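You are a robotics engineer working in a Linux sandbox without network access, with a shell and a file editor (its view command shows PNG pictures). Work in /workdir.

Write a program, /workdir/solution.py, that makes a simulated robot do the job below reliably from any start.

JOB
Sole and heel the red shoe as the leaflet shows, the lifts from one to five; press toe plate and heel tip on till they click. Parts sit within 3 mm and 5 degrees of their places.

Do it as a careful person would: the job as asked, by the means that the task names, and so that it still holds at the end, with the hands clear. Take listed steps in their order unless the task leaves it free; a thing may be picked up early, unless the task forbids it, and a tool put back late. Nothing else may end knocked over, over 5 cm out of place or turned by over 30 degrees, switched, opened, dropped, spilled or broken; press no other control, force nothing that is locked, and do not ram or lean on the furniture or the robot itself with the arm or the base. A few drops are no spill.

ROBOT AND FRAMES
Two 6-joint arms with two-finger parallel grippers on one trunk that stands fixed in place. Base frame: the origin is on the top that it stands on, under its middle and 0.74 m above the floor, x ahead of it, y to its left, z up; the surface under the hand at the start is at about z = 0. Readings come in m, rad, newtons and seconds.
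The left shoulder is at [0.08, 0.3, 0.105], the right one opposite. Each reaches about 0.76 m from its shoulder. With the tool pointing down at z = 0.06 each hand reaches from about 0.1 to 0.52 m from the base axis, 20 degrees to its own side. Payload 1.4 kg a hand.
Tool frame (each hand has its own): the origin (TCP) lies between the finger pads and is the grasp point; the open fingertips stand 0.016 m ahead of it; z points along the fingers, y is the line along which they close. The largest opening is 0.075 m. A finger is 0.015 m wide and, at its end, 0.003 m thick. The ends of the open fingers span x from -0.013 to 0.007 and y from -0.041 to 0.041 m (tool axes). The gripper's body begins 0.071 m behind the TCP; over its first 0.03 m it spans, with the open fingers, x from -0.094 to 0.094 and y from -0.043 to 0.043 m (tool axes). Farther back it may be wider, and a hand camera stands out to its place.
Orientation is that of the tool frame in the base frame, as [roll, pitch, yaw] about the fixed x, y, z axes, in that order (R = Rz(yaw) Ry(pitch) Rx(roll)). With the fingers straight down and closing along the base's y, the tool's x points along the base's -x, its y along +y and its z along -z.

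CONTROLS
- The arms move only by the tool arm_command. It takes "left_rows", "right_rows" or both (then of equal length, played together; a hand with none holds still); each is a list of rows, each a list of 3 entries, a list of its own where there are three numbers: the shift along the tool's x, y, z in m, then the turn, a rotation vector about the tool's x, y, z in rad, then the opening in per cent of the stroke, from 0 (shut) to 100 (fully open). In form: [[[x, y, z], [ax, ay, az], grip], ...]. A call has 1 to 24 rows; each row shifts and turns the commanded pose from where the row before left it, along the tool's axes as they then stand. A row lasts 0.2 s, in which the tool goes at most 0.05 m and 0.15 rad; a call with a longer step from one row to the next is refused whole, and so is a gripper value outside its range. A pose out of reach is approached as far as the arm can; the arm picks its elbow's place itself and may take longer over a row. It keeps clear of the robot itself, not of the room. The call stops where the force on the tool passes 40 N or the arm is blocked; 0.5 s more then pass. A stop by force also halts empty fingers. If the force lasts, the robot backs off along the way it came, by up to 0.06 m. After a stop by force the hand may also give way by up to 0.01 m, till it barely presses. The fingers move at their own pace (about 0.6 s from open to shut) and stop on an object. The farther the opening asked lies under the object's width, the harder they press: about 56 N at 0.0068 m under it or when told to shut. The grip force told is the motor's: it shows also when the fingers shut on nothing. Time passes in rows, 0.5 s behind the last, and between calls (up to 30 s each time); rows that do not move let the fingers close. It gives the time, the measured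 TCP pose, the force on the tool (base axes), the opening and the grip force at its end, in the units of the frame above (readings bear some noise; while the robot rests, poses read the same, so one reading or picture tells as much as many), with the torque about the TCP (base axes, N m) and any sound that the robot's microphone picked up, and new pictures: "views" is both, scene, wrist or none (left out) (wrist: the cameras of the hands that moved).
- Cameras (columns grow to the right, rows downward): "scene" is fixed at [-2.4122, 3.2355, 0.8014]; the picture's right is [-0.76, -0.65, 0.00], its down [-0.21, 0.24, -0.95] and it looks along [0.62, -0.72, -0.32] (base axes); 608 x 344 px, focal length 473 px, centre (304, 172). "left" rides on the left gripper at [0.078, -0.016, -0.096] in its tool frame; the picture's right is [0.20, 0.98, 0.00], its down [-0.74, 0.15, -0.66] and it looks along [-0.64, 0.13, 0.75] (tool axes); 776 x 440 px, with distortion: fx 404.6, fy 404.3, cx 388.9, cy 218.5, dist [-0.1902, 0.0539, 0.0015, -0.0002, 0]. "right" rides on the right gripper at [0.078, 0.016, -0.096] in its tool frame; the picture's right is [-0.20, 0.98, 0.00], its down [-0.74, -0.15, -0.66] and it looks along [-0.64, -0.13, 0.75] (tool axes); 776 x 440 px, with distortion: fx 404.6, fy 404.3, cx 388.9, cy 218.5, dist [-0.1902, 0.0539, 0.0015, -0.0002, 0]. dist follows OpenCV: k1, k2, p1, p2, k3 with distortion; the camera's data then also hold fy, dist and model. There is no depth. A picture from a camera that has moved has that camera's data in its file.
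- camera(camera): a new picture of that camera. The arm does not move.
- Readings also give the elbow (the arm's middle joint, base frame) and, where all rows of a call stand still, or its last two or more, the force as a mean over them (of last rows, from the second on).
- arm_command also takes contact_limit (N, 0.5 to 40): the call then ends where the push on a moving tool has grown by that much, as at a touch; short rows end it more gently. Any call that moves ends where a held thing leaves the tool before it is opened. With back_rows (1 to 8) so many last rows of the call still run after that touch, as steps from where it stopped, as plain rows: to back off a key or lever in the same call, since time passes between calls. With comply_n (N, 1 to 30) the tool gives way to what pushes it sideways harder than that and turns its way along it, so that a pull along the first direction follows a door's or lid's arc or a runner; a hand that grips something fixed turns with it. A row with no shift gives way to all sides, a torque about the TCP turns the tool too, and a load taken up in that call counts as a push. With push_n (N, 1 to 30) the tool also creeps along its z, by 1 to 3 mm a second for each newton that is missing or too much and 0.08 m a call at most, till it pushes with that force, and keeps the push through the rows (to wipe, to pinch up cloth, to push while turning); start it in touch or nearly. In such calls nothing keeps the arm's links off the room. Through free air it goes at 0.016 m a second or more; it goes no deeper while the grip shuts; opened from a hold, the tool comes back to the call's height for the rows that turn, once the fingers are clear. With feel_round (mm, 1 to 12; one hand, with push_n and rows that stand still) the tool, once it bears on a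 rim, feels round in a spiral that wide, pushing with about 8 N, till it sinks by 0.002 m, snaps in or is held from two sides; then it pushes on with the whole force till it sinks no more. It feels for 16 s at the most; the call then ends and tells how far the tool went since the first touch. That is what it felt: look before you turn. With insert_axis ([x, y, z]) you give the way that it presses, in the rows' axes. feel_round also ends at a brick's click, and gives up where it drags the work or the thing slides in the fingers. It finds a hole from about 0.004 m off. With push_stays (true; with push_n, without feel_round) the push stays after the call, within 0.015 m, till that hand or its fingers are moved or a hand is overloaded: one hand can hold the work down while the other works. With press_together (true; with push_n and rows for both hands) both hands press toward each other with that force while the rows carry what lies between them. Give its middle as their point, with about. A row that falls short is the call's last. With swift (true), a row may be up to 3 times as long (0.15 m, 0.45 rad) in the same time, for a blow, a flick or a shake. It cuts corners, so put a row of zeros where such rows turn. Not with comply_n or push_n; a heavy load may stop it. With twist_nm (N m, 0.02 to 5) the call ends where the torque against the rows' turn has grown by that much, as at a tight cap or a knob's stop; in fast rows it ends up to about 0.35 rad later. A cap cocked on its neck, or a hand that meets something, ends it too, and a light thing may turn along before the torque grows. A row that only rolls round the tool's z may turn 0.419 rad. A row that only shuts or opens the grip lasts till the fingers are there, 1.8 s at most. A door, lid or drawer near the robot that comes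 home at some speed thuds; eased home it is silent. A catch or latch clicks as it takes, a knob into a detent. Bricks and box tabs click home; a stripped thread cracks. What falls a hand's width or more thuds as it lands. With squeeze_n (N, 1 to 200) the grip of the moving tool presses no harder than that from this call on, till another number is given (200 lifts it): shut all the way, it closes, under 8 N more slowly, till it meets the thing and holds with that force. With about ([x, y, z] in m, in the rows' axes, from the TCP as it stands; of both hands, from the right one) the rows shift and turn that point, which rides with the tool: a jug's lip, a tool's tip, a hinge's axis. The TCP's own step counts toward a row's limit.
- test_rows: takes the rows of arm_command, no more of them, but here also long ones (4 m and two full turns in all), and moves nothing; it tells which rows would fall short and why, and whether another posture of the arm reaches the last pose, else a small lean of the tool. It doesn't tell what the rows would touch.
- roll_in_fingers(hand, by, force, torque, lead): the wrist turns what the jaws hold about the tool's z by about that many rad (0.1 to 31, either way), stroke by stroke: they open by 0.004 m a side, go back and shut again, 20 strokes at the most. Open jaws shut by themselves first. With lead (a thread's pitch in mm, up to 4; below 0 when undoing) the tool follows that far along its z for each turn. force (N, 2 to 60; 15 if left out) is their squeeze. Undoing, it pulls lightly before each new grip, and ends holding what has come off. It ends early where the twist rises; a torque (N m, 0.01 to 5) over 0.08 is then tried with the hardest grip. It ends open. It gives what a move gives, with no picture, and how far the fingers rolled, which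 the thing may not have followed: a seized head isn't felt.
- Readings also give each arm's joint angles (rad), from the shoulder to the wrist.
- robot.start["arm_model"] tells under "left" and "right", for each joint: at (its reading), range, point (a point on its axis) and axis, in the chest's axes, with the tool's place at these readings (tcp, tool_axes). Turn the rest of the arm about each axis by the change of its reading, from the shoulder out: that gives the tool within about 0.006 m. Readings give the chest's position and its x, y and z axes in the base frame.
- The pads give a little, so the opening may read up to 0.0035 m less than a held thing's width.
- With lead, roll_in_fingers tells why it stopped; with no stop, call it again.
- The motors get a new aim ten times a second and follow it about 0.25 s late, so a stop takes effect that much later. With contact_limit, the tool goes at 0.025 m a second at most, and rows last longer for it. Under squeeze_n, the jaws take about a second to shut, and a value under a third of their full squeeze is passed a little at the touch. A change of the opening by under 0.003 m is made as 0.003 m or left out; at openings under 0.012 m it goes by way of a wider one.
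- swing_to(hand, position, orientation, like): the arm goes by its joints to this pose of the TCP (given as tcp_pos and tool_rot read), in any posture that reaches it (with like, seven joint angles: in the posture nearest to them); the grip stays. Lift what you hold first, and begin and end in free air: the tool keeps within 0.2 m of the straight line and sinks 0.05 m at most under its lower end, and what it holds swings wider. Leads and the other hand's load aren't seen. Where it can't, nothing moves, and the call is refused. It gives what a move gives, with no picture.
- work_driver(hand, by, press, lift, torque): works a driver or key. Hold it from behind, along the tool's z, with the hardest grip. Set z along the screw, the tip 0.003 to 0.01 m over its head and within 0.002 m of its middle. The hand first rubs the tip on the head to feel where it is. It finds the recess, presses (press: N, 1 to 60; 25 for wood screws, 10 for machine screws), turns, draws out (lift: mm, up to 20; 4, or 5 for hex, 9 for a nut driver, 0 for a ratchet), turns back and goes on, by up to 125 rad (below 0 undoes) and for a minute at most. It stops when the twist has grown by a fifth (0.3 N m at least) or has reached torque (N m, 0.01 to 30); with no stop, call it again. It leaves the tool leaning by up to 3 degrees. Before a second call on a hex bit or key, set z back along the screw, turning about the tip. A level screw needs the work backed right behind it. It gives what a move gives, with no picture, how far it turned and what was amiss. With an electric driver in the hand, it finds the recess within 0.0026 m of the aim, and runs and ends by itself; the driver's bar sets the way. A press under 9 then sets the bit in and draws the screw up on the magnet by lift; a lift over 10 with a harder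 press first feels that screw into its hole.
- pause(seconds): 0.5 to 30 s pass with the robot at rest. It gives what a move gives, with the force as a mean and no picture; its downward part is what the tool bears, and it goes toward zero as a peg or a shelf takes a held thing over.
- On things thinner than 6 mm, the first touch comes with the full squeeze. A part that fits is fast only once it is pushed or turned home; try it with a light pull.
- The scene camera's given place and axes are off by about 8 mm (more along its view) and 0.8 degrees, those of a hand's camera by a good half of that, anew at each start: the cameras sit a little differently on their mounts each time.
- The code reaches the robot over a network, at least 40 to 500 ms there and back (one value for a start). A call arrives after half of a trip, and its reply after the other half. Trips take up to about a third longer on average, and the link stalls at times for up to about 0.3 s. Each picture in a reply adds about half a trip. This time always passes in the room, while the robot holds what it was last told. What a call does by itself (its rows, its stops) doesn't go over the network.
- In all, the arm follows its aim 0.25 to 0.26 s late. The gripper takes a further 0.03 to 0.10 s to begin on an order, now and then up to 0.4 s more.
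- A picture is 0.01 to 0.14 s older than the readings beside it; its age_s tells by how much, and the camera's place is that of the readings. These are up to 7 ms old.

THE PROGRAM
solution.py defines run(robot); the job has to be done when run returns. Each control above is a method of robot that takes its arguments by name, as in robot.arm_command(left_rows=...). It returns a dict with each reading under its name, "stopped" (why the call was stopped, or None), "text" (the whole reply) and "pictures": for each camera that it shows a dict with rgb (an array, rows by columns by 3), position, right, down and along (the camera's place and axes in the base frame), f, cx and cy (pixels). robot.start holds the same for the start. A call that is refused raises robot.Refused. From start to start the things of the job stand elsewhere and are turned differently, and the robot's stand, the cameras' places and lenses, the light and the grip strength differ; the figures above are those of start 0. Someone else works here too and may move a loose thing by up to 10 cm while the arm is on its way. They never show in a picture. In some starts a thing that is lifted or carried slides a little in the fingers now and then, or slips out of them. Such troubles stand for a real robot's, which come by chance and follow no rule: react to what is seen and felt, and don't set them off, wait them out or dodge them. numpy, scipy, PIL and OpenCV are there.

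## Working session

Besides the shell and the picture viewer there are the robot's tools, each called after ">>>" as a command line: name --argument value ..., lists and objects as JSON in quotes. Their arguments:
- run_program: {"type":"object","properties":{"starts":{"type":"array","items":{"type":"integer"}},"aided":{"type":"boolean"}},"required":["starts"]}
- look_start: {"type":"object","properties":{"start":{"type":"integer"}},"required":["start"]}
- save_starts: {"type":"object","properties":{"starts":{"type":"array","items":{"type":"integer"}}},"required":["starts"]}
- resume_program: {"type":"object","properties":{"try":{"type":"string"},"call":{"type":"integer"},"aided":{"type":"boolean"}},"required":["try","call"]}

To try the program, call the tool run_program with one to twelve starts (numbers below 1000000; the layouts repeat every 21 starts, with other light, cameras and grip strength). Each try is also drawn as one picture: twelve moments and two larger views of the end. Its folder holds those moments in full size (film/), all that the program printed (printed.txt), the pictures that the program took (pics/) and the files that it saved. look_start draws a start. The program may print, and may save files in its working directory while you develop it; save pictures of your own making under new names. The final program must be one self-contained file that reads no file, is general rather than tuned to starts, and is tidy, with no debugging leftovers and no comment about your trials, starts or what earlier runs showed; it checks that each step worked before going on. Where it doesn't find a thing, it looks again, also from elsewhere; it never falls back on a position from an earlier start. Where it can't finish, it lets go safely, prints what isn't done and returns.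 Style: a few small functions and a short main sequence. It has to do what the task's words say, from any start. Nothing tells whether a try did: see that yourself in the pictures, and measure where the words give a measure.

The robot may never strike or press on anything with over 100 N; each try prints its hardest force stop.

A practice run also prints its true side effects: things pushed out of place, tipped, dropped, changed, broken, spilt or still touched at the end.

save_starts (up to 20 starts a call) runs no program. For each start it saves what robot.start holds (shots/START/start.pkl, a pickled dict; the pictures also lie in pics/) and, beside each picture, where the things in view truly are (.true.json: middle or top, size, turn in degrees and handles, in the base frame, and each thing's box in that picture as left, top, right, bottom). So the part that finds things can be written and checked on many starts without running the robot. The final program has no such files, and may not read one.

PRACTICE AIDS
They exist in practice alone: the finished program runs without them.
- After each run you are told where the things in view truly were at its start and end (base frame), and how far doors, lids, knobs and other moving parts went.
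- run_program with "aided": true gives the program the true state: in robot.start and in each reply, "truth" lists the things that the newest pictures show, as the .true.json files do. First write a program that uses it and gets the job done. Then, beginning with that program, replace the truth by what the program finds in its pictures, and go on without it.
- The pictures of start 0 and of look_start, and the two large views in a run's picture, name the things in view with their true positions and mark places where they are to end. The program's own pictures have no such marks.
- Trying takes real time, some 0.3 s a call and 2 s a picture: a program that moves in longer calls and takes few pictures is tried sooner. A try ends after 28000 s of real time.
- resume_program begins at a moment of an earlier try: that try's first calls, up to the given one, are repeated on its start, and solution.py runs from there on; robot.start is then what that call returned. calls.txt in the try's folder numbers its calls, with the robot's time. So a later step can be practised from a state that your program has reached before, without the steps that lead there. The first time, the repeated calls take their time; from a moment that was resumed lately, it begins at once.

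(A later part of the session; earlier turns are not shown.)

>>> resume_program --try "029_start32" --call 193 --aided true

```text
start 32: the program ran to its end; ended at 544 s after 108 calls; force stops 0; side effects: none; picture: runs/032_start32/film.png
truly, at the start (base frame, m): cork filler middle [0.286, 0.353, 0.022], turned -82.0 degrees; leather sole middle [0.385, 0.421, 0.04], turned -82.0 degrees; heel lift middle [0.168, -0.073, 0.023], turned -101.0 degrees; heel lift middle [0.335, -0.107, 0.023], turned -101.0 degrees; heel lift middle [0.15, -0.165, 0.023], turned -101.0 degrees; heel lift middle [0.251, -0.092, 0.023], turned -101.0 degrees; parts board middle [0.326, 0.413, 0.027], turned -82.0 degrees; leaflet middle [0.609, 0.173, 0.133], turned -90.0 degrees; parts board middle [0.242, -0.139, 0.01], turned -101.0 degrees
truly, at the end (base frame, m): cork filler middle [0.155, 0.127, 0.002], turned 152.0 degrees; leather sole middle [0.385, 0.421, 0.04], turned -82.0 degrees; heel lift middle [0.234, -0.179, 0.023], turned -101.0 degrees; heel lift middle [0.168, -0.073, 0.023], turned -101.0 degrees; heel lift middle [0.335, -0.107, 0.023], turned -101.0 degrees; heel lift middle [0.15, -0.165, 0.023], turned -101.0 degrees; heel lift middle [0.251, -0.092, 0.023], turned -101.0 degrees; toe plate middle [0.165, 0.142, 0.006], turned -100.0 degrees; rubber heel tip middle [0.317, -0.199, 0.023], turned -101.0 degrees; parts board middle [0.326, 0.413, 0.027], turned -82.0 degrees; parts board middle [0.242, -0.139, 0.01], turned -101.0 degrees; leaflet middle [0.609, 0.173, 0.133], turned -90.0 degrees
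0.91/0.8/1.1 toepl~:0.79/0.6/1.3 loc [ 0.1 -0.3  0.1] F [-0.4 -1.3  1.1] 
[64 473s]    confirm -> <<run_path>.Arm object at 0x7f164378e900>
[65 473s]   look l lift1:0.82/0.8/1.0 lift2:0.95/0.9/1.3 lift3:0.90/0.8/0.4 lift4:0.91/0.9/1.1 toepl~:0.80/0.6/1.3 loc [ 0.1 -0.2  0.1] F [-0.4 -1.3  1.1] 
[65 473s]   FOUND toe plate -1 [187.4  98.3   0.1  -0.   -0.1 -42.8] truth [0.19, 0.1, 0.002] 180
AT -1 [187.4  98.3   0.1  -0.   -0.1 -42.8] [0.19, 0.1, 0.002] 180
[65 473s] choose_grip toe plate~
[66 473s]   grip left tilt 15 [-11.  -1.   0.   0.   0. 180.] (np.float64(0.06568750000000001), False) at [187.4  98.3   0.1  -0.   -0.1 -42.8]
[66 473s] pick left toe plate~  
[69 482s]   look l lift1:0.74/0.5/1.0 lift2:0.96/0.9/1.3 lift3:0.87/0.7/0.7 lift4:0.87/0.6/1.3 toepl~:0.77/0.5/1.3 loc [-0.2  0.2 -0.1] F [ 2.5 -2.5  1.2] 
[71 485s]   look l lift2:0.95/0.9/1.3 toepl~:0.74/0.6/1.3 loc [-0.1  0.3 -0.1] F [ 2.7 -2.4  0.2] 
[74 488s]   look l lift2:0.95/0.9/1.3 toepl~:0.73/0.6/1.3 loc [-0.1 -0.  -0. ] F [ 0.2 -0.2  1.9] 
[76 489s]   look l lift2:0.93/0.9/1.3 toepl~:0.75/0.6/1.3 loc [-0.1 -0.1 -0. ] F [-0.7 -1.4  5.1] 
[78 491s]   look l lift2:0.93/0.8/1.3 toepl~:0.73/0.5/1.3 loc [-0.4  0.1 -0.3] F [ 2.   0.2 11.9] 
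[80 492s]   look l lift2:0.94/0.8/1.3 toepl~:0.76/0.6/1.3 loc [-0.4  0.1 -0.4] F [ 0.1  0.4 12.2] 
[83 496s]     check 0.76/1.2 True [-3.7  3.1 -0.6 -1.4  0.4  8.1]
[83 496s]   held 0.77/1.2 moved [-3.7  3.1 -0.6 -1.4  0.4  8.1] w 0.0496
[83 496s]   look l lift2:0.95/0.9/1.3 lift5:0.85/0.7/0.4 loc [ 0.1 -0.1  0.1] F [-0.6  1.5 -2.9] 
[83 496s] turn_over left
[87 509s]   look r toepl:0.81/0.7/1.1 loc [-0.1 -0.  -0. ] F [ 1.  -0.1  1.7] 
[89 512s]   look r toepl:0.82/0.8/1.1 loc [-0.1  0.  -0.1] F [ 0.1 -1.6  1.2] 
[91 514s]   look r toepl:0.84/0.8/1.1 loc [ 0.1 -0.2  0. ] F [-0.8 -2.1 -1.8] 
[93 515s]   look r toepl:0.78/0.7/1.1 loc [-0. -0. -0.] F [-0.9 -2.6  0.1] 
[98 524s] set_down right
[99 530s] choose_berth right
[100 530s]   berth [ 160.  140.    2.   -0.    0. -100.]
[102 535s]   held 0.77/0.9 moved [-0.2  0.3 -0.1 -0.3  0.   0.4] w 0.0224
[102 535s]   look r lift1:0.81/0.8/1.2 lift2:0.97/0.9/1.1 lift3:0.83/0.7/1.3 lift5:0.94/0.9/1.3 sole:0.85/0.5/0.3 loc [-0.7 -0.2  0. ] F [-2.2 -8.5  0.5] 
[104 539s]    !! stopped in row 4 (right hand): the force on the tool changed by as much as  []
[104 539s] let_go right
[108 544s]   look r lift1:0.79/0.7/1.0 lift2:0.97/0.9/0.9 lift5:0.84/0.7/1.1 toepl:0.82/0.8/1.1 loc [ 0. -0. -0.] F [0.7 2.1 0.2] 
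DONE
cpu 65
```

```bash
cd /workdir; head -62 runs/032_start32/printed.txt | sed 's/lift[0-9]:[^ ]* //g' | cut -c1-170
```

```text
[0 0s] confirm toe plate~
[2 316s]   look l toepl~:0.77/0.6/1.3 loc [ 0.2 -0.2  0.2] F [ 1.2 -1.1  1. ] 
[2 316s]    confirm -> <<run_path>.Arm object at 0x7f164378e900>
AT -1 [229.3  96.1   2.1  -0.4   1.  -54.4] [0.232, 0.099, 0.004] 175
[2 316s] choose_grip toe plate~
[2 316s]   NO GRIP [229.3  96.1   2.1  -0.4   1.  -54.4]
[2 316s] rake toe plate~
[2 316s] choose_stroke toe plate~
[3 316s]   stroke left tilt 48 [0.21 0.09 0.02] [-0.03  0.    0.  ]
[6 333s]   look l toepl~:0.88/0.8/1.3 loc [-0.6  1.1 -0.4] F [ 0.  -0.8  2.2] 
[8 336s]   look l toepl~:0.90/0.8/1.3 loc [0.  0.1 0. ] F [1.3 0.5 2.4] 
[10 338s]   look l toepl~:0.90/0.8/1.3 loc [-0.  -0.1  0. ] F [-1.   1.7  0.1] 
[12 341s]    !! stopped in row 7 (left hand): the force on the tool changed by as much as w []
[18 356s] seek toe plate
[20 359s]   look l loc [-0.   0.3  0.2] F [-0.3  0.7  0.6] 
[20 359s] confirm toe plate~
[22 368s]   look l heelt:0.96/0.9/1.0 sole:0.82/0.4/0.3 toepl~:0.81/0.6/1.3 loc [ 0.  -0.1  0.2] F [ 1.3 -2.4  0.4] 
[22 368s]    confirm -> <<run_path>.Arm object at 0x7f164378e900>
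[23 368s]   look l heelt:0.96/0.9/1.0 sole:0.83/0.5/0.3 toepl~:0.82/0.6/1.3 loc [ 0.  -0.1  0.2] F [ 1.3 -2.4  0.4] 
[23 368s]   FOUND toe plate -1 [227.   98.2   0.4   0.1  -0.1 -66.6] truth [0.229, 0.101, 0.002] 180
AT -1 [227.   98.2   0.4   0.1  -0.1 -66.6] [0.229, 0.101, 0.002] 180
[23 368s] choose_grip toe plate~
[23 368s]   NO GRIP [227.   98.2   0.4   0.1  -0.1 -66.6]
[23 368s] rake toe plate~
[23 368s] choose_stroke toe plate~
[25 368s]   stroke left tilt 24 [0.24 0.11 0.02] [-0.03  0.    0.  ]
[28 389s]   look l shoe:0.82/0.8/0.7 toepl~:0.83/0.7/1.3 loc [-0.6 -0.2  0.1] F [0.5 0.1 2.3] 
[30 391s]   look l toepl~:0.77/0.7/1.3 loc [-0.2 -0.3 -0.1] F [-0.4  0.2  1.9] 
[32 393s]   look l toepl~:0.85/0.8/1.1 loc [ 0.1 -0.1  0. ] F [-0.4 -0.2  0.4] 
[34 396s]    !! stopped in row 4 (left hand): the force on the tool changed by as much as w []
[39 408s] seek toe plate
[41 412s]   look l loc [-0.   0.2  0.2] F [ 0.6 -0.4  1.5] 
[41 412s] confirm toe plate
[43 420s]   look l toepl:0.65/0.4/1.0 loc [ 0.2 -0.2  0.1] F [ 1.3 -1.9  1.7] 
[43 420s]    confirm -> <<run_path>.Arm object at 0x7f164378e900>
[44 420s]   look l toepl:0.65/0.5/1.0 loc [ 0.2 -0.2  0.1] F [ 1.3 -1.9  1.7] 
[44 420s]   FOUND toe plate -1 [214.1  98.5  -0.1   0.1   0.  -65.6] truth [0.216, 0.101, 0.002] 180
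AT -1 [214.1  98.5  -0.1   0.1   0.  -65.6] [0.216, 0.101, 0.002] 180
[44 420s] choose_grip toe plate~
[44 420s]   NO GRIP [214.1  98.5  -0.1   0.1   0.  -65.6]
[44 420s] rake toe plate~
[44 420s] choose_stroke toe plate~
[46 420s]   stroke left tilt 44 [0.21 0.12 0.02] [-0.03  0.    0.  ]
[49 441s]   look l toepl~:0.85/0.6/1.4 loc [-0.3 -0.9  0. ] F [-0.9 -1.6  2.8] 
[51 444s]   look l toepl~:0.87/0.7/1.4 loc [0.1 0.2 0.1] F [ 0.7  0.6 -0.6] 
[53 446s]   look l toepl~:0.86/0.7/1.4 loc [ 0.3 -0.1  0.2] F [-1.5 -0.5  1.2] 
[55 449s]    !! stopped in row 6 (left hand): the force on the tool changed by as much as w []
[60 461s] seek toe plate
[62 465s]   look l loc [0.  0.3 0.3] F [0.3 0.1 0.4] 
[62 465s] confirm toe plate~
[64 473s]   look l toepl~:0.79/0.6/1.3 loc [ 0.1 -0.3  0.1] F [-0.4 -1.3  1.1] 
[64 473s]    confirm -> <<run_path>.Arm object at 0x7f164378e900>
[65 473s]   look l toepl~:0.80/0.6/1.3 loc [ 0.1 -0.2  0.1] F [-0.4 -1.3  1.1] 
[65 473s]   FOUND toe plate -1 [187.4  98.3   0.1  -0.   -0.1 -42.8] truth [0.19, 0.1, 0.002] 180
AT -1 [187.4  98.3   0.1  -0.   -0.1 -42.8] [0.19, 0.1, 0.002] 180
[65 473s] choose_grip toe plate~
[66 473s]   grip left tilt 15 [-11.  -1.   0.   0.   0. 180.] (np.float64(0.06568750000000001), False) at [187.4  98.3   0.1  -0.   -0.1 -42.8]
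[66 473s] pick left toe plate~  
[69 482s]   look l toepl~:0.77/0.5/1.3 loc [-0.2  0.2 -0.1] F [ 2.5 -2.5  1.2] 
[71 485s]   look l toepl~:0.74/0.6/1.3 loc [-0.1  0.3 -0.1] F [ 2.7 -2.4  0.2] 
[74 488s]   look l toepl~:0.73/0.6/1.3 loc [-0.1 -0.  -0. ] F [ 0.2 -0.2  1.9] 
[76 489s]   look l toepl~:0.75/0.6/1.3 loc [-0.1 -0.1 -0. ] F [-0.7 -1.4  5.1] 
```

View /workdir/runs/032_start32/film.png

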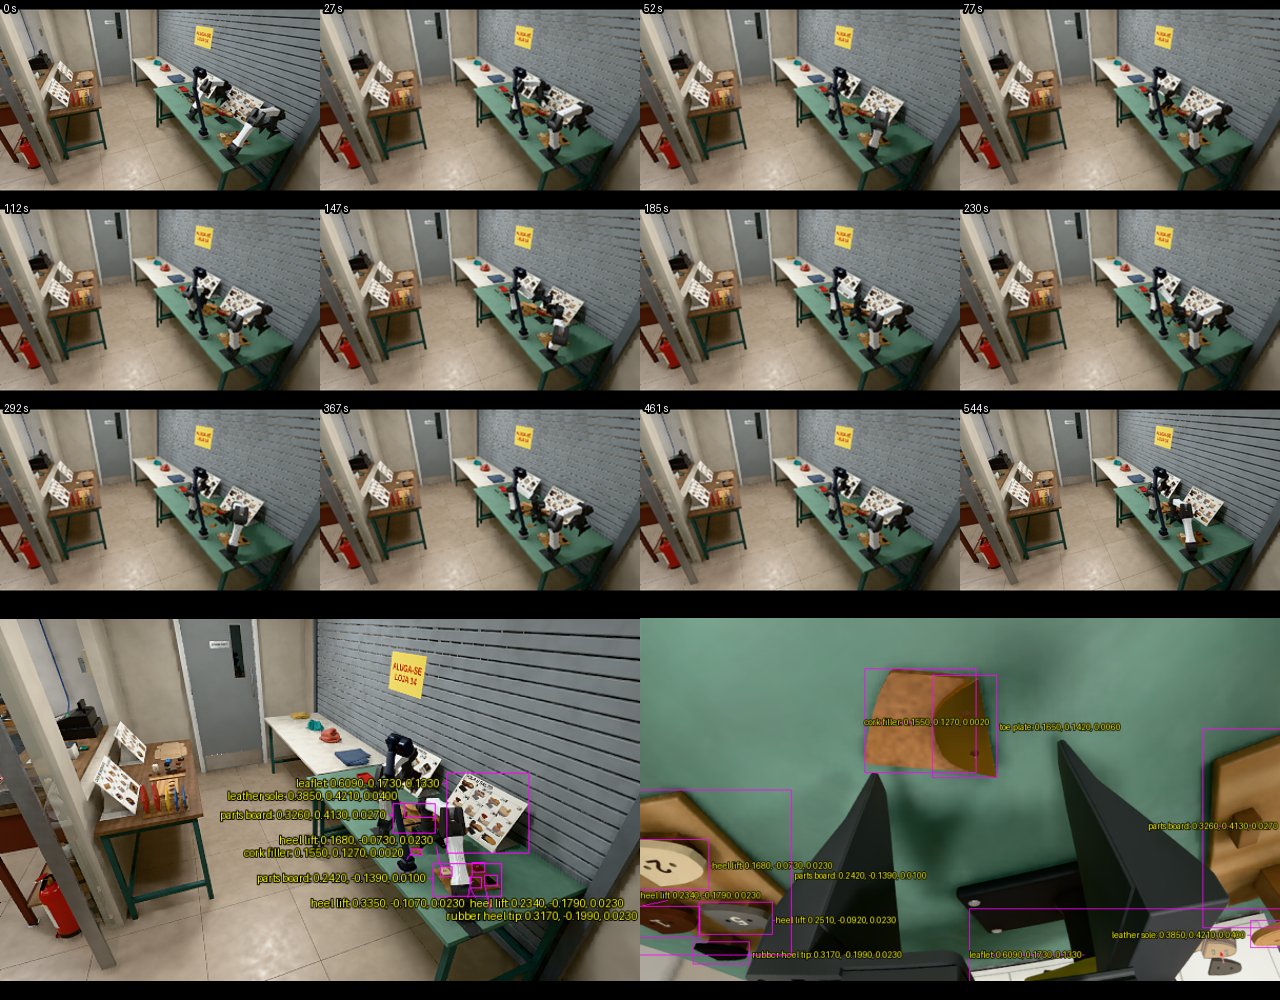

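```bash
cd /workdir && wc -l src/*.py && cat build.sh res.sh res13.sh && cat src/a_geom.py src/b_shape.py
```

```text
   90 src/a_geom.py
  260 src/b_shape.py
  246 src/c_vision.py
  177 src/d_arm.py
  258 src/e_world.py
   74 src/f_route.py
  532 src/g_job.py
  142 src/z_dev.py
 1779 total
#!/bin/bash
# ./build.sh [dev]
cd /workdir
python - "$@" <<'PY'
import glob,sys
fs=sorted(glob.glob('src/[a-y]_*.py'))+(['src/z_dev.py'] if 'dev' in sys.argv else [])
s='\n\n\n'.join(open(f).read().strip('\n') for f in fs)+'\n'
for a in sys.argv[1:]:
    if a.endswith('.py'): s+=open(a).read()
open('solution.py','w').write(s);compile(s,'solution.py','exec');print(len(s.split('\n')),'lines')
PY
#!/bin/bash
# ./res.sh statefile ex.py : dev build that resumes from a saved world; ex.py defines _go(world)
cd /workdir
python - "$1" <<'PY'
import sys,base64,zlib
d=base64.b64encode(zlib.compress(open(sys.argv[1],'rb').read())).decode()
open('tmp/_state.py','w').write(f'''
import base64 as _b, zlib as _z
def _run(robot):
    _go(_load(robot, _z.decompress(_b.b64decode("{d}"))))
''')
PY
./build.sh dev tmp/_state.py $2
#!/bin/bash
cd /workdir; (cat ex13.py; echo "_K=$2") > tmp/ex.py; ./res.sh $1 tmp/ex.py
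"""Sole and heel the red shoe.

The hand cameras fit edge models of the shoe, the parts and the fingers. All sightings together calibrate the
arms as the work goes on. The left hand sets every part; the right hand brings it those that it cannot reach.
"""
from collections import Counter, namedtuple
from contextlib import suppress
from functools import lru_cache
from itertools import combinations, product
from types import SimpleNamespace

import cv2
import numpy as np
from scipy.linalg import block_diag
from scipy.spatial import ConvexHull
from scipy.spatial.transform import Rotation

MM, DEG = 1e-3, np.pi / 180
inv, norm = np.linalg.inv, np.linalg.norm


class Failed(Exception):
    """A step that could not be done."""


class Missed(Failed):
    """A step went wrong in a way that another try can make good."""


# ---------------------------------------------------------------- poses

def pose(shift=(0, 0, 0), turn=(0, 0, 0)):
    """A 4 x 4 pose from a shift and a rotation vector."""
    T = np.eye(4)
    T[:3, :3] = cv2.Rodrigues(np.array(turn, float))[0]
    T[:3, 3] = shift
    return T


def exp(v):
    return pose(v[:3], v[3:])


def log(T):
    R = T[:3, :3]
    sine = np.array([R[2, 1] - R[1, 2], R[0, 2] - R[2, 0], R[1, 0] - R[0, 1]]) / 2
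    angle = np.arctan2(norm(sine), (R.trace() - 1) / 2)
    return np.r_[T[:3, 3], angle * unit(sine) if angle < 3 else Rotation.from_matrix(R).as_rotvec()]


def adjoint(T):
    """Carries a small motion from the frame T into the frame that T is given in."""
    (x, y, z), A = T[:3, 3], np.zeros((6, 6))
    A[:3, :3] = A[3:, 3:] = T[:3, :3]
    A[:3, 3:] = np.array([[0, -z, y], [z, 0, -x], [-y, x, 0]]) @ T[:3, :3]
    return A


def apply(T, points):
    return points @ T[:3, :3].T + T[:3, 3]


def unit(v):
    return v / np.maximum(norm(v, axis=-1, keepdims=True), 1e-12)


def level(place, yaw):
    return pose(place, (0, 0, yaw))


def up(height):
    return pose((0, 0, height))


def heading(T):
    return np.arctan2(T[1, 0], T[0, 0])


def tilt(T):
    return np.arccos(np.clip(T[2, 2], -1, 1))


def pointing(yaw, lean):
    """The tool pointing down, its camera facing along yaw and its fingers leaning forward by lean."""
    return level((0, 0, 0), yaw) @ pose(turn=(0, np.pi - lean, 0))


def spread(shift, turn):
    """Six sizes of a motion, from mm and degrees."""
    return np.r_[np.broadcast_to(shift, 3) * MM, np.broadcast_to(turn, 3) * DEG]
# ---------------------------------------------------------------- shapes

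class Shape:
    """Edge points and convex solids of a thing. It is drawn in mm and kept in m."""

    def __init__(self):
        self.points, self.tangents, self.walls = np.zeros((3, 0, 3))
        self.radii, self.slants, self.owners, self.solids = np.zeros(0), np.zeros(0), np.zeros(0, int), []

    def line(self, corners, wall=0, slant=0.2, radius=0., gap=2., owner=0):
        """Edges through the corners. With a wall (1: right, -1: left) they show only while it faces the eye by slant."""
        corners = np.array(corners, float) * MM
        for a, b in zip(corners, corners[1:]):
            n = max(1, round(norm(b - a) / MM / gap))
            self.points = np.r_[self.points, a + (np.arange(n)[:, None] + 0.5) / n * (b - a)]
            self.tangents = np.r_[self.tangents, [unit(b - a)] * n]
            self.walls = np.r_[self.walls, [wall * unit(np.cross(b - a, [0, 0, 1]))] * n]
            self.radii = np.r_[self.radii, [radius * MM] * n]
            self.slants = np.r_[self.slants, [slant * abs(wall)] * n]
            self.owners = np.r_[self.owners, [owner] * n]
        return self

    def ring(self, x, y, z, radius, owner=0):
        angles = np.linspace(0, 2 * np.pi, 13)
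        return self.line([(x + radius * np.cos(a), y + radius * np.sin(a), z) for a in angles], gap=9, owner=owner)

    def solid(self, corners):
        corners = np.array(corners, float) * MM
        self.solids.append((0, np.unique(ConvexHull(corners).equations.round(5), axis=0), corners))
        return self

    def add(self, other, T):
        """Take in another shape that stands at T."""
        first = 1 + self.owners.max(initial=-1)
        self.points = np.r_[self.points, apply(T, other.points)]
        self.tangents = np.r_[self.tangents, other.tangents @ T[:3, :3].T]
        self.walls = np.r_[self.walls, other.walls @ T[:3, :3].T]
        self.radii, self.slants = np.r_[self.radii, other.radii], np.r_[self.slants, other.slants]
        self.owners = np.r_[self.owners, other.owners + first]
        self.solids += [(owner + first, planes @ inv(T), apply(T, corners)) for owner, planes, corners in other.solids]
        return self

    def distances(self, points):
        """About how far each of the points is from the solids."""
        return np.min([(points @ planes[:, :3].T + planes[:, 3]).max(1) for _, planes, _ in self.solids], axis=0)


# The shoe's frame: the origin is the foot of the rear heel pin, x points to the toe, z up.
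BENDS, SHOE_HEIGHT, BLOCK_HEIGHT, BOARD_HEIGHT = (42.1, 114), 118.7 * MM, 20 * MM, 8 * MM
HEEL_PINS, TOE_PINS = [(0, 0), (24, 0)], [(189.2, 4.6), (189.2, -16.5)]
WELT = [(-22.2, -0.6), (-21.8, -5.3), (-20.9, -10), (-15.7, -15), (-7.1, -18.8), (1.9, -21.3), (11.5, -23.4),
        (23.7, -24.4), (38.4, -25), (62.4, -24.7), (74.8, -27.3), (102.1, -34.5), (121, -38.9), (136, -41.1),
        (148, -40.3), (161.9, -38.7), (174.2, -36.4), (187.9, -31.4), (197.3, -26.5), (202.9, -21.5), (205.7, -15.9),
        (206.5, -6.4), (205.6, 3.1), (202.5, 9.2), (195.9, 15.7), (184.6, 22.1), (173, 27.5), (160.6, 31.1),
        (148.5, 33.9), (135.7, 36.3), (120.5, 35.9), (104, 34.1), (89.5, 32.1), (62.5, 27.7), (38.2, 26.5),
        (23.7, 25.2), (11.5, 23.4), (1.9, 20.8), (-6.4, 17.9), (-14, 14.3), (-19, 10.4), (-21.3, 6.5)]
POCKET = [(128.8, -26.8), (131.8, -29.7), (145.8, -29.2), (160, -27.6), (170.8, -25.6), (179.4, -22.7), (181.4, -20.7),
          (181.4, 10.6), (180, 13.1), (171, 17.4), (160.4, 20.7), (146.4, 24), (134.8, 26.2), (131.1, 25.6),
          (128.9, 23.4)]
TOE = [(181.1, -32.2), (189.6, -28.7), (196.7, -24.8), (201.5, -20.5), (204.2, -15.5), (205, -6.2), (204.1, 2.8),
       (201.4, 8.2), (194.3, 14.9), (181.2, 22.3)]
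HEEL = [(0.005, 0.06), (0.019, 0.274), (0.06, 0.421), (0.137, 0.568), (0.252, 0.708), (0.396, 0.838), (0.538, 0.937),
        (0.747, 0.984), (1, 1)]


def rise(x):
    """The height of the welt along the shoe."""
    return np.interp(x, BENDS, (0, 33.9))


def draped(outline, height, side=1):
    """A closed outline laid over the welt at a height, with corners at its bends; upside down for side -1."""
    outline, corners = np.array(outline, float), []
    for a, b in zip(outline, np.roll(outline, -1, 0)):
        cuts = sorted((x - a[0]) / (b[0] - a[0]) for x in BENDS if (a[0] - x) * (b[0] - x) < 0)
        corners += [a + t * (b - a) for t in [0, *cuts]]
    corners = np.array(corners + corners[:1])
    return np.c_[corners, side * rise(corners[:, 0]) + height]


def sections(corners):
    """The corners of the heel, the waist and the forepart."""
    limits = (-np.inf, *BENDS, np.inf)
    parts = [corners[(corners[:, 0] > a - 1e-6) & (corners[:, 0] < b + 1e-6)] for a, b in zip(limits, limits[1:])]
    return [part for part in parts if len(part) > 2]


def strip(x0, x1, half, r):
    """The outline of a strip with rounded corners."""
    centres = [(x1 - r, half - r), (x0 + r, half - r), (x0 + r, r - half), (x1 - r, r - half)]
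    return [(x + r * np.cos(a), y + r * np.sin(a)) for k, (x, y) in enumerate(centres)
            for a in (np.arange(4) * 30 + k * 90) * DEG]


def inset(outline, by):
    outline = np.array(outline)
    inward = unit(np.roll(outline, -1, 0) - outline) @ [[0, 1], [-1, 0]]
    both = inward + np.roll(inward, 1, 0)
    return outline + by * both / (both * inward).sum(1, keepdims=True)


def heel_outline(back, half):
    side = np.array(HEEL) * (38 - back, half) + (back, 0)
    return np.r_[side * (1, -1), side[::-1]]


def boxes(*spans):
    """A shape of boxes, each given by its spans along x, y and z."""
    shape = Shape()
    for span in spans:
        shape.solid(list(product(*span)))
    return shape


def shoe_shape():
    shape, welt = boxes(((-6, 120), (-43, 40), (-119, -108))), draped(WELT, 0)
    shape.line(welt).line(welt - (0, 0, 3.85), wall=1)
    for hollow in strip(15, 123.9, 8.8, 4.6), POCKET:
        shape.line(draped(hollow, 0)).line(draped(hollow, -3.8), wall=-1)
    for (pins, foot, top, radius), side in product([(HEEL_PINS, 4, 36, 1.95), (TOE_PINS, 37, 41, 1.45)], (1, -1)):
        for x, y in pins:
            shape.line([(x, y, foot), (x, y, top)], radius=radius * side, owner=1)
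    for x, y in product((3.9, 110.1), (-32.5, 29.5)):
        shape.ring(x, y, -106.8, 4.95, owner=2)
    for top in sections(welt - (0, 0, 1)):
        shape.solid(np.r_[top, np.c_[top[:, :2], np.interp(top[:, 0], (80, 150, 208), (-62, -15, 12))]])
    return shape.solid([(30 + 20 * np.cos(a), 20 * np.sin(a), z) for a, z in product(range(6), (-60, -103))])


PINS = boxes(((-2, 2), (-2, 2), (0, 39)), ((22, 26), (-2, 2), (0, 39)))
TRUNK = boxes(((-55, 55), (-55, 55), (0, 80)), ((-25, 25), (-25, 25), (0, 600)),
              *[((60 - x, 60 + x), (side - y, side + y), (0, z))
                for side in (-300, 300) for x, y, z in [(48, 45, 135), (38, 100, 15)]])
SOLE_BOARD = boxes(((-130, 130), (-115, 115), (0, 8)), ((-100, -60), (43, 77), (0, 20)), ((34, 84), (39, 80), (0, 54)),
                   ((-103, -90), (-67, -33), (0, 20)), ((-7, -1), (-67, -33), (0, 54)), ((38, 64), (-63, -37), (0, 20)),
                   ((104, 118), (-64, -36), (0, 20)))
HEEL_BOARD = boxes(((-88, 88), (-125, 125), (0, 8)),
                   *[((x - 17, x + 17), (y - 13, y + 13), (0, 20)) for x, y in product((-46, 46), (-85, 0, 85))])


def finger_shape(width):
    """The outlines of the fingers and the solids of the gripper, in the tool's frame."""
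    shape, half = Shape(), width / MM / 2
    for side in 1, -1:
        def place(corners):
            return [(x, side * (y + half), z) for x, y, z in corners]
        shape.line(place([(7.2, 20.6, -42.4), (7.1, 7.62, -11), (7, 2.82, 16.05), (7, 0, 16.05), (-3.8, 0, 16),
                          (-16.9, 0.07, 1.8), (-50.8, 2.45, -35.2)]), gap=1.5)
        tip, waist, root = ([(x, y, z) for x, y in product((7, back), sides)] for back, sides, z in
                            [(-3.8, (0, 2.8), 16), (-28.6, (1, 7.6), -11), (-66, (2, 24), -50)])
        shape.solid(place(tip + waist)).solid(place(waist + root)).solid(place(product((7, -94), (2, 25), (-48, -62))))
        shape.solid(place(product((-5, 9), (-half - 25, 27), (-80, -64))))
    return shape.solid(list(product((-94, 7), (-45, 45), (-100, -71))))


@lru_cache
def hand_points(width):
    """Points all over the hand with its motor and camera, in the tool's frame, and the room that each one needs."""
    body = boxes(((-94, 12), (-45, 45), (-100, -62)), ((-75, 28), (-28, 28), (-190, -100)),
                 ((60, 100), (-38, 38), (-130, -84)))
    solids = finger_shape(width).solids[:-1] + body.solids
    points = np.concatenate([np.linspace(a, b, 13) for _, _, corners in solids for a, b in combinations(corners, 2)])
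    cells = (points / np.where(points[:, 2:] > 0, 0.002, 0.009)).round()
    points = points[np.unique(np.c_[cells, points[:, 2] > 0], axis=0, return_index=True)[1]]
    return points, np.interp(points[:, 2], (-0.05, 0.005), (0.005, 0.0015))


Grip = namedtuple("Grip", "pose hold width")


class Part:
    """A part of the kit. Its frame lies on its underside, at the first of its holds.

    floor: the height of the underside over the welt once it is seated.
    holds: places in the shoe's frame where it can be pinched, and whether across the shoe. It is set by the first.
    entry, rim: how far over its seat it meets its pins, and then a rim or further pins.
    colour: the logarithms of red over green, blue over green, and green.
    home: its board and its place on that.
    other: the same part lying the other way up. The side of the one on its face is -1.
    """

    def __init__(self, name, outline, thick, floor, holes, holds, entry, rim, colour, home, clicks=False, other=None):
        self.name, self.colour, self.clicks, self.across = name, np.array(colour), clicks, holds[0][2]
        self.thick, self.floor, self.entry, self.rim = thick * MM, floor * MM, entry * MM, rim * MM
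        self.side, self.black = -1 if other else 1, colour[2] < 3.3

        def underside(x, y):
            return np.array([x, y, self.side * rise(x) + floor]) * MM

        self.seat, self.spare = pose(underside(*holds[0][:2])), (0.8 if clicks else 1.2) * MM
        shape, top = Shape(), draped(outline, floor + thick, self.side)
        shape.line(top, wall=-1 if self.black else 0, slant=-0.2).line(top - (0, 0, thick), wall=1)
        for x, y in holes:
            shape.ring(x, y, underside(x, y)[2] / MM + thick, 2.15 if clicks else 2.5)
        for corners in sections(top):
            shape.solid(np.r_[corners, corners - (0, 0, thick)])
        self.shape = Shape().add(shape, inv(self.seat))
        self.face = apply(inv(self.seat), draped(inset(outline, 3), floor + thick, self.side) * MM)
        self.pins = np.array([underside(x, y) - self.seat[:3, 3] for x, y in holes]).reshape(-1, 3)
        self.foot, self.radius = -self.shape.points[:, 2].min(), norm(self.shape.points, axis=1).max()
        heel, toe = top[:, 0].min(), top[:, 0].max()
        self.lying = self.resting(0, np.arctan((rise(toe) - rise(heel)) / (heel - BENDS[1] if other else toe - BENDS[0])))
        ways = [(-90, 0), (90, 0)] if heel < BENDS[0] < toe else [(0, 90 if heel < 0 else -90)]
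        self.standing = [self.resting(*np.array(way) * DEG) for way in ways]
        self.board, self.home = home[0], pose((home[1] * MM, home[2] * MM, BLOCK_HEIGHT + self.foot))
        self.holds = [self.pinch(inv(self.seat) @ level(underside(x, y), np.pi if across else np.pi / 2))
                      for x, y, across in holds]
        self.other = other or Part(name, np.array(outline)[::-1] * (1, -1), thick, -floor - thick, [(x, -y) for x, y in holes],
                                   [(x, -y, across) for x, y, across in holds], entry, rim, colour, home, clicks, self)

    def resting(self, roll, pitch):
        """Its pose on the table when it is tipped by these angles."""
        T = pose(turn=(roll, pitch, 0))
        return up(-apply(T, self.shape.points)[:, 2].min()) @ T

    def overturned(self):
        """Where the frame of its other side lies."""
        return inv(self.seat) @ pose(turn=(np.pi, 0, 0)) @ self.other.seat

    def pinch(self, frame):
        """Centre a frame between fingers that close along its y; give it with the width there."""
        points = apply(inv(frame), self.shape.points)
        sides = points[np.abs(points[:, 0]) < 5 * MM, 1]
        return frame @ pose((0, (sides.min() + sides.max()) / 2, 0)), np.ptp(sides)

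    def grip(self, lean, cant=0, hold=0, turn=0):
        """The tool's pose in the part's frame. The fingers' lower corners end just above the underside."""
        frame, width = self.holds[hold]
        corner = np.array([np.interp(lean, (-0.25, 0.25), (-2, 5)), 0, 16]) * MM
        T = frame @ level((0, 0, 0), turn) @ pose(turn=(cant, 0, 0)) @ pointing(0, lean) @ pose(-corner)
        x, _, z = apply(self.seat @ T, np.array([(7, 0, 16), (-3.8, 0, 16)]) * MM).T
        over = z - self.side * rise(x / MM) * MM - self.floor
        return Grip(up(self.spare - over.min() - abs(np.tan(cant)) * width / 2) @ T, frame, width)

    def setting_grips(self):
        """The grips in which it can be set, the best first."""
        return [self.grip((-lean if self.across else lean) * DEG) for lean in (15, 18, 21, 24, 28, 32, 12)]


def heel_part(name, back, half, thick, floor, holes, colour, home):
    return Part(name, heel_outline(back, half), thick, floor, holes, [((38 + back) / 2, 0, False), (30, 0, True)],
                39.3 - floor, 2, colour, (HEEL_BOARD, *home), clicks=not holes)


SHANK = Part("shank", strip(16.1, 122.8, 8, 3.8), 3.45, -3.8, HEEL_PINS[1:], [(58, 0, True), (90, 0, True), (33, 0, True)],
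             43.1, 3.8, (-0.03, 0.04, 4.95), (SOLE_BOARD, -65.3, -49.6))
CORK = Part("cork filler", inset(POCKET, 1.2), 3.65, -3.8, [], [(155, -3, False), (142, -2, True)],
            3.8, 3.8, (0.39, -0.56, 4.6), (SOLE_BOARD, 52.5, -49.3))
SOLE = Part("sole", inset(WELT, -0.5), 4.87, 0.15, HEEL_PINS + TOE_PINS, [(58, 1.2, True), (33, 0.6, True), (86, 0, True)],
            39.2, 8, (0.27, -0.4, 5.05), (SOLE_BOARD, -35, 63.4))
TOE_PLATE = Part("toe plate", TOE, 4.05, 5.15, TOE_PINS, [(193, -6, False), (182, -5, True)],
                 4, 0, (0.26, -1.4, 4.55), (SOLE_BOARD, 112.8, -49.6), clicks=True)
LIFTS = [heel_part("lift 1", -23, 25, 5.9, 5.15, HEEL_PINS, (0.63, -0.56, 3.9), (42.3, 0)),
         heel_part("lift 2", -21.7, 23.8, 5.9, 11.15, HEEL_PINS, (0.1, -0.19, 5.26), (-49.3, -85.5)),
         heel_part("lift 3", -20.5, 22.6, 5.9, 17.2, HEEL_PINS, (1.24, -0.17, 3.75), (-49.6, 85)),
         heel_part("lift 4", -19.4, 21.65, 5.9, 23.2, HEEL_PINS, (0.32, -0.49, 4.88), (43.3, -85.3)),
         heel_part("lift 5", -18.1, 20.4, 5.9, 29.25, HEEL_PINS, (0.02, -0.02, 4.7), (-48.6, 0))]
HEEL_TIP = heel_part("heel tip", -17.1, 19.2, 6.35, 35.4, [], (0.06, 0.1, 2.95), (44, 85.2))
HEEL_PARTS = [*LIFTS, HEEL_TIP]
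PARTS = [SHANK, CORK, SOLE, TOE_PLATE, *HEEL_PARTS]
```

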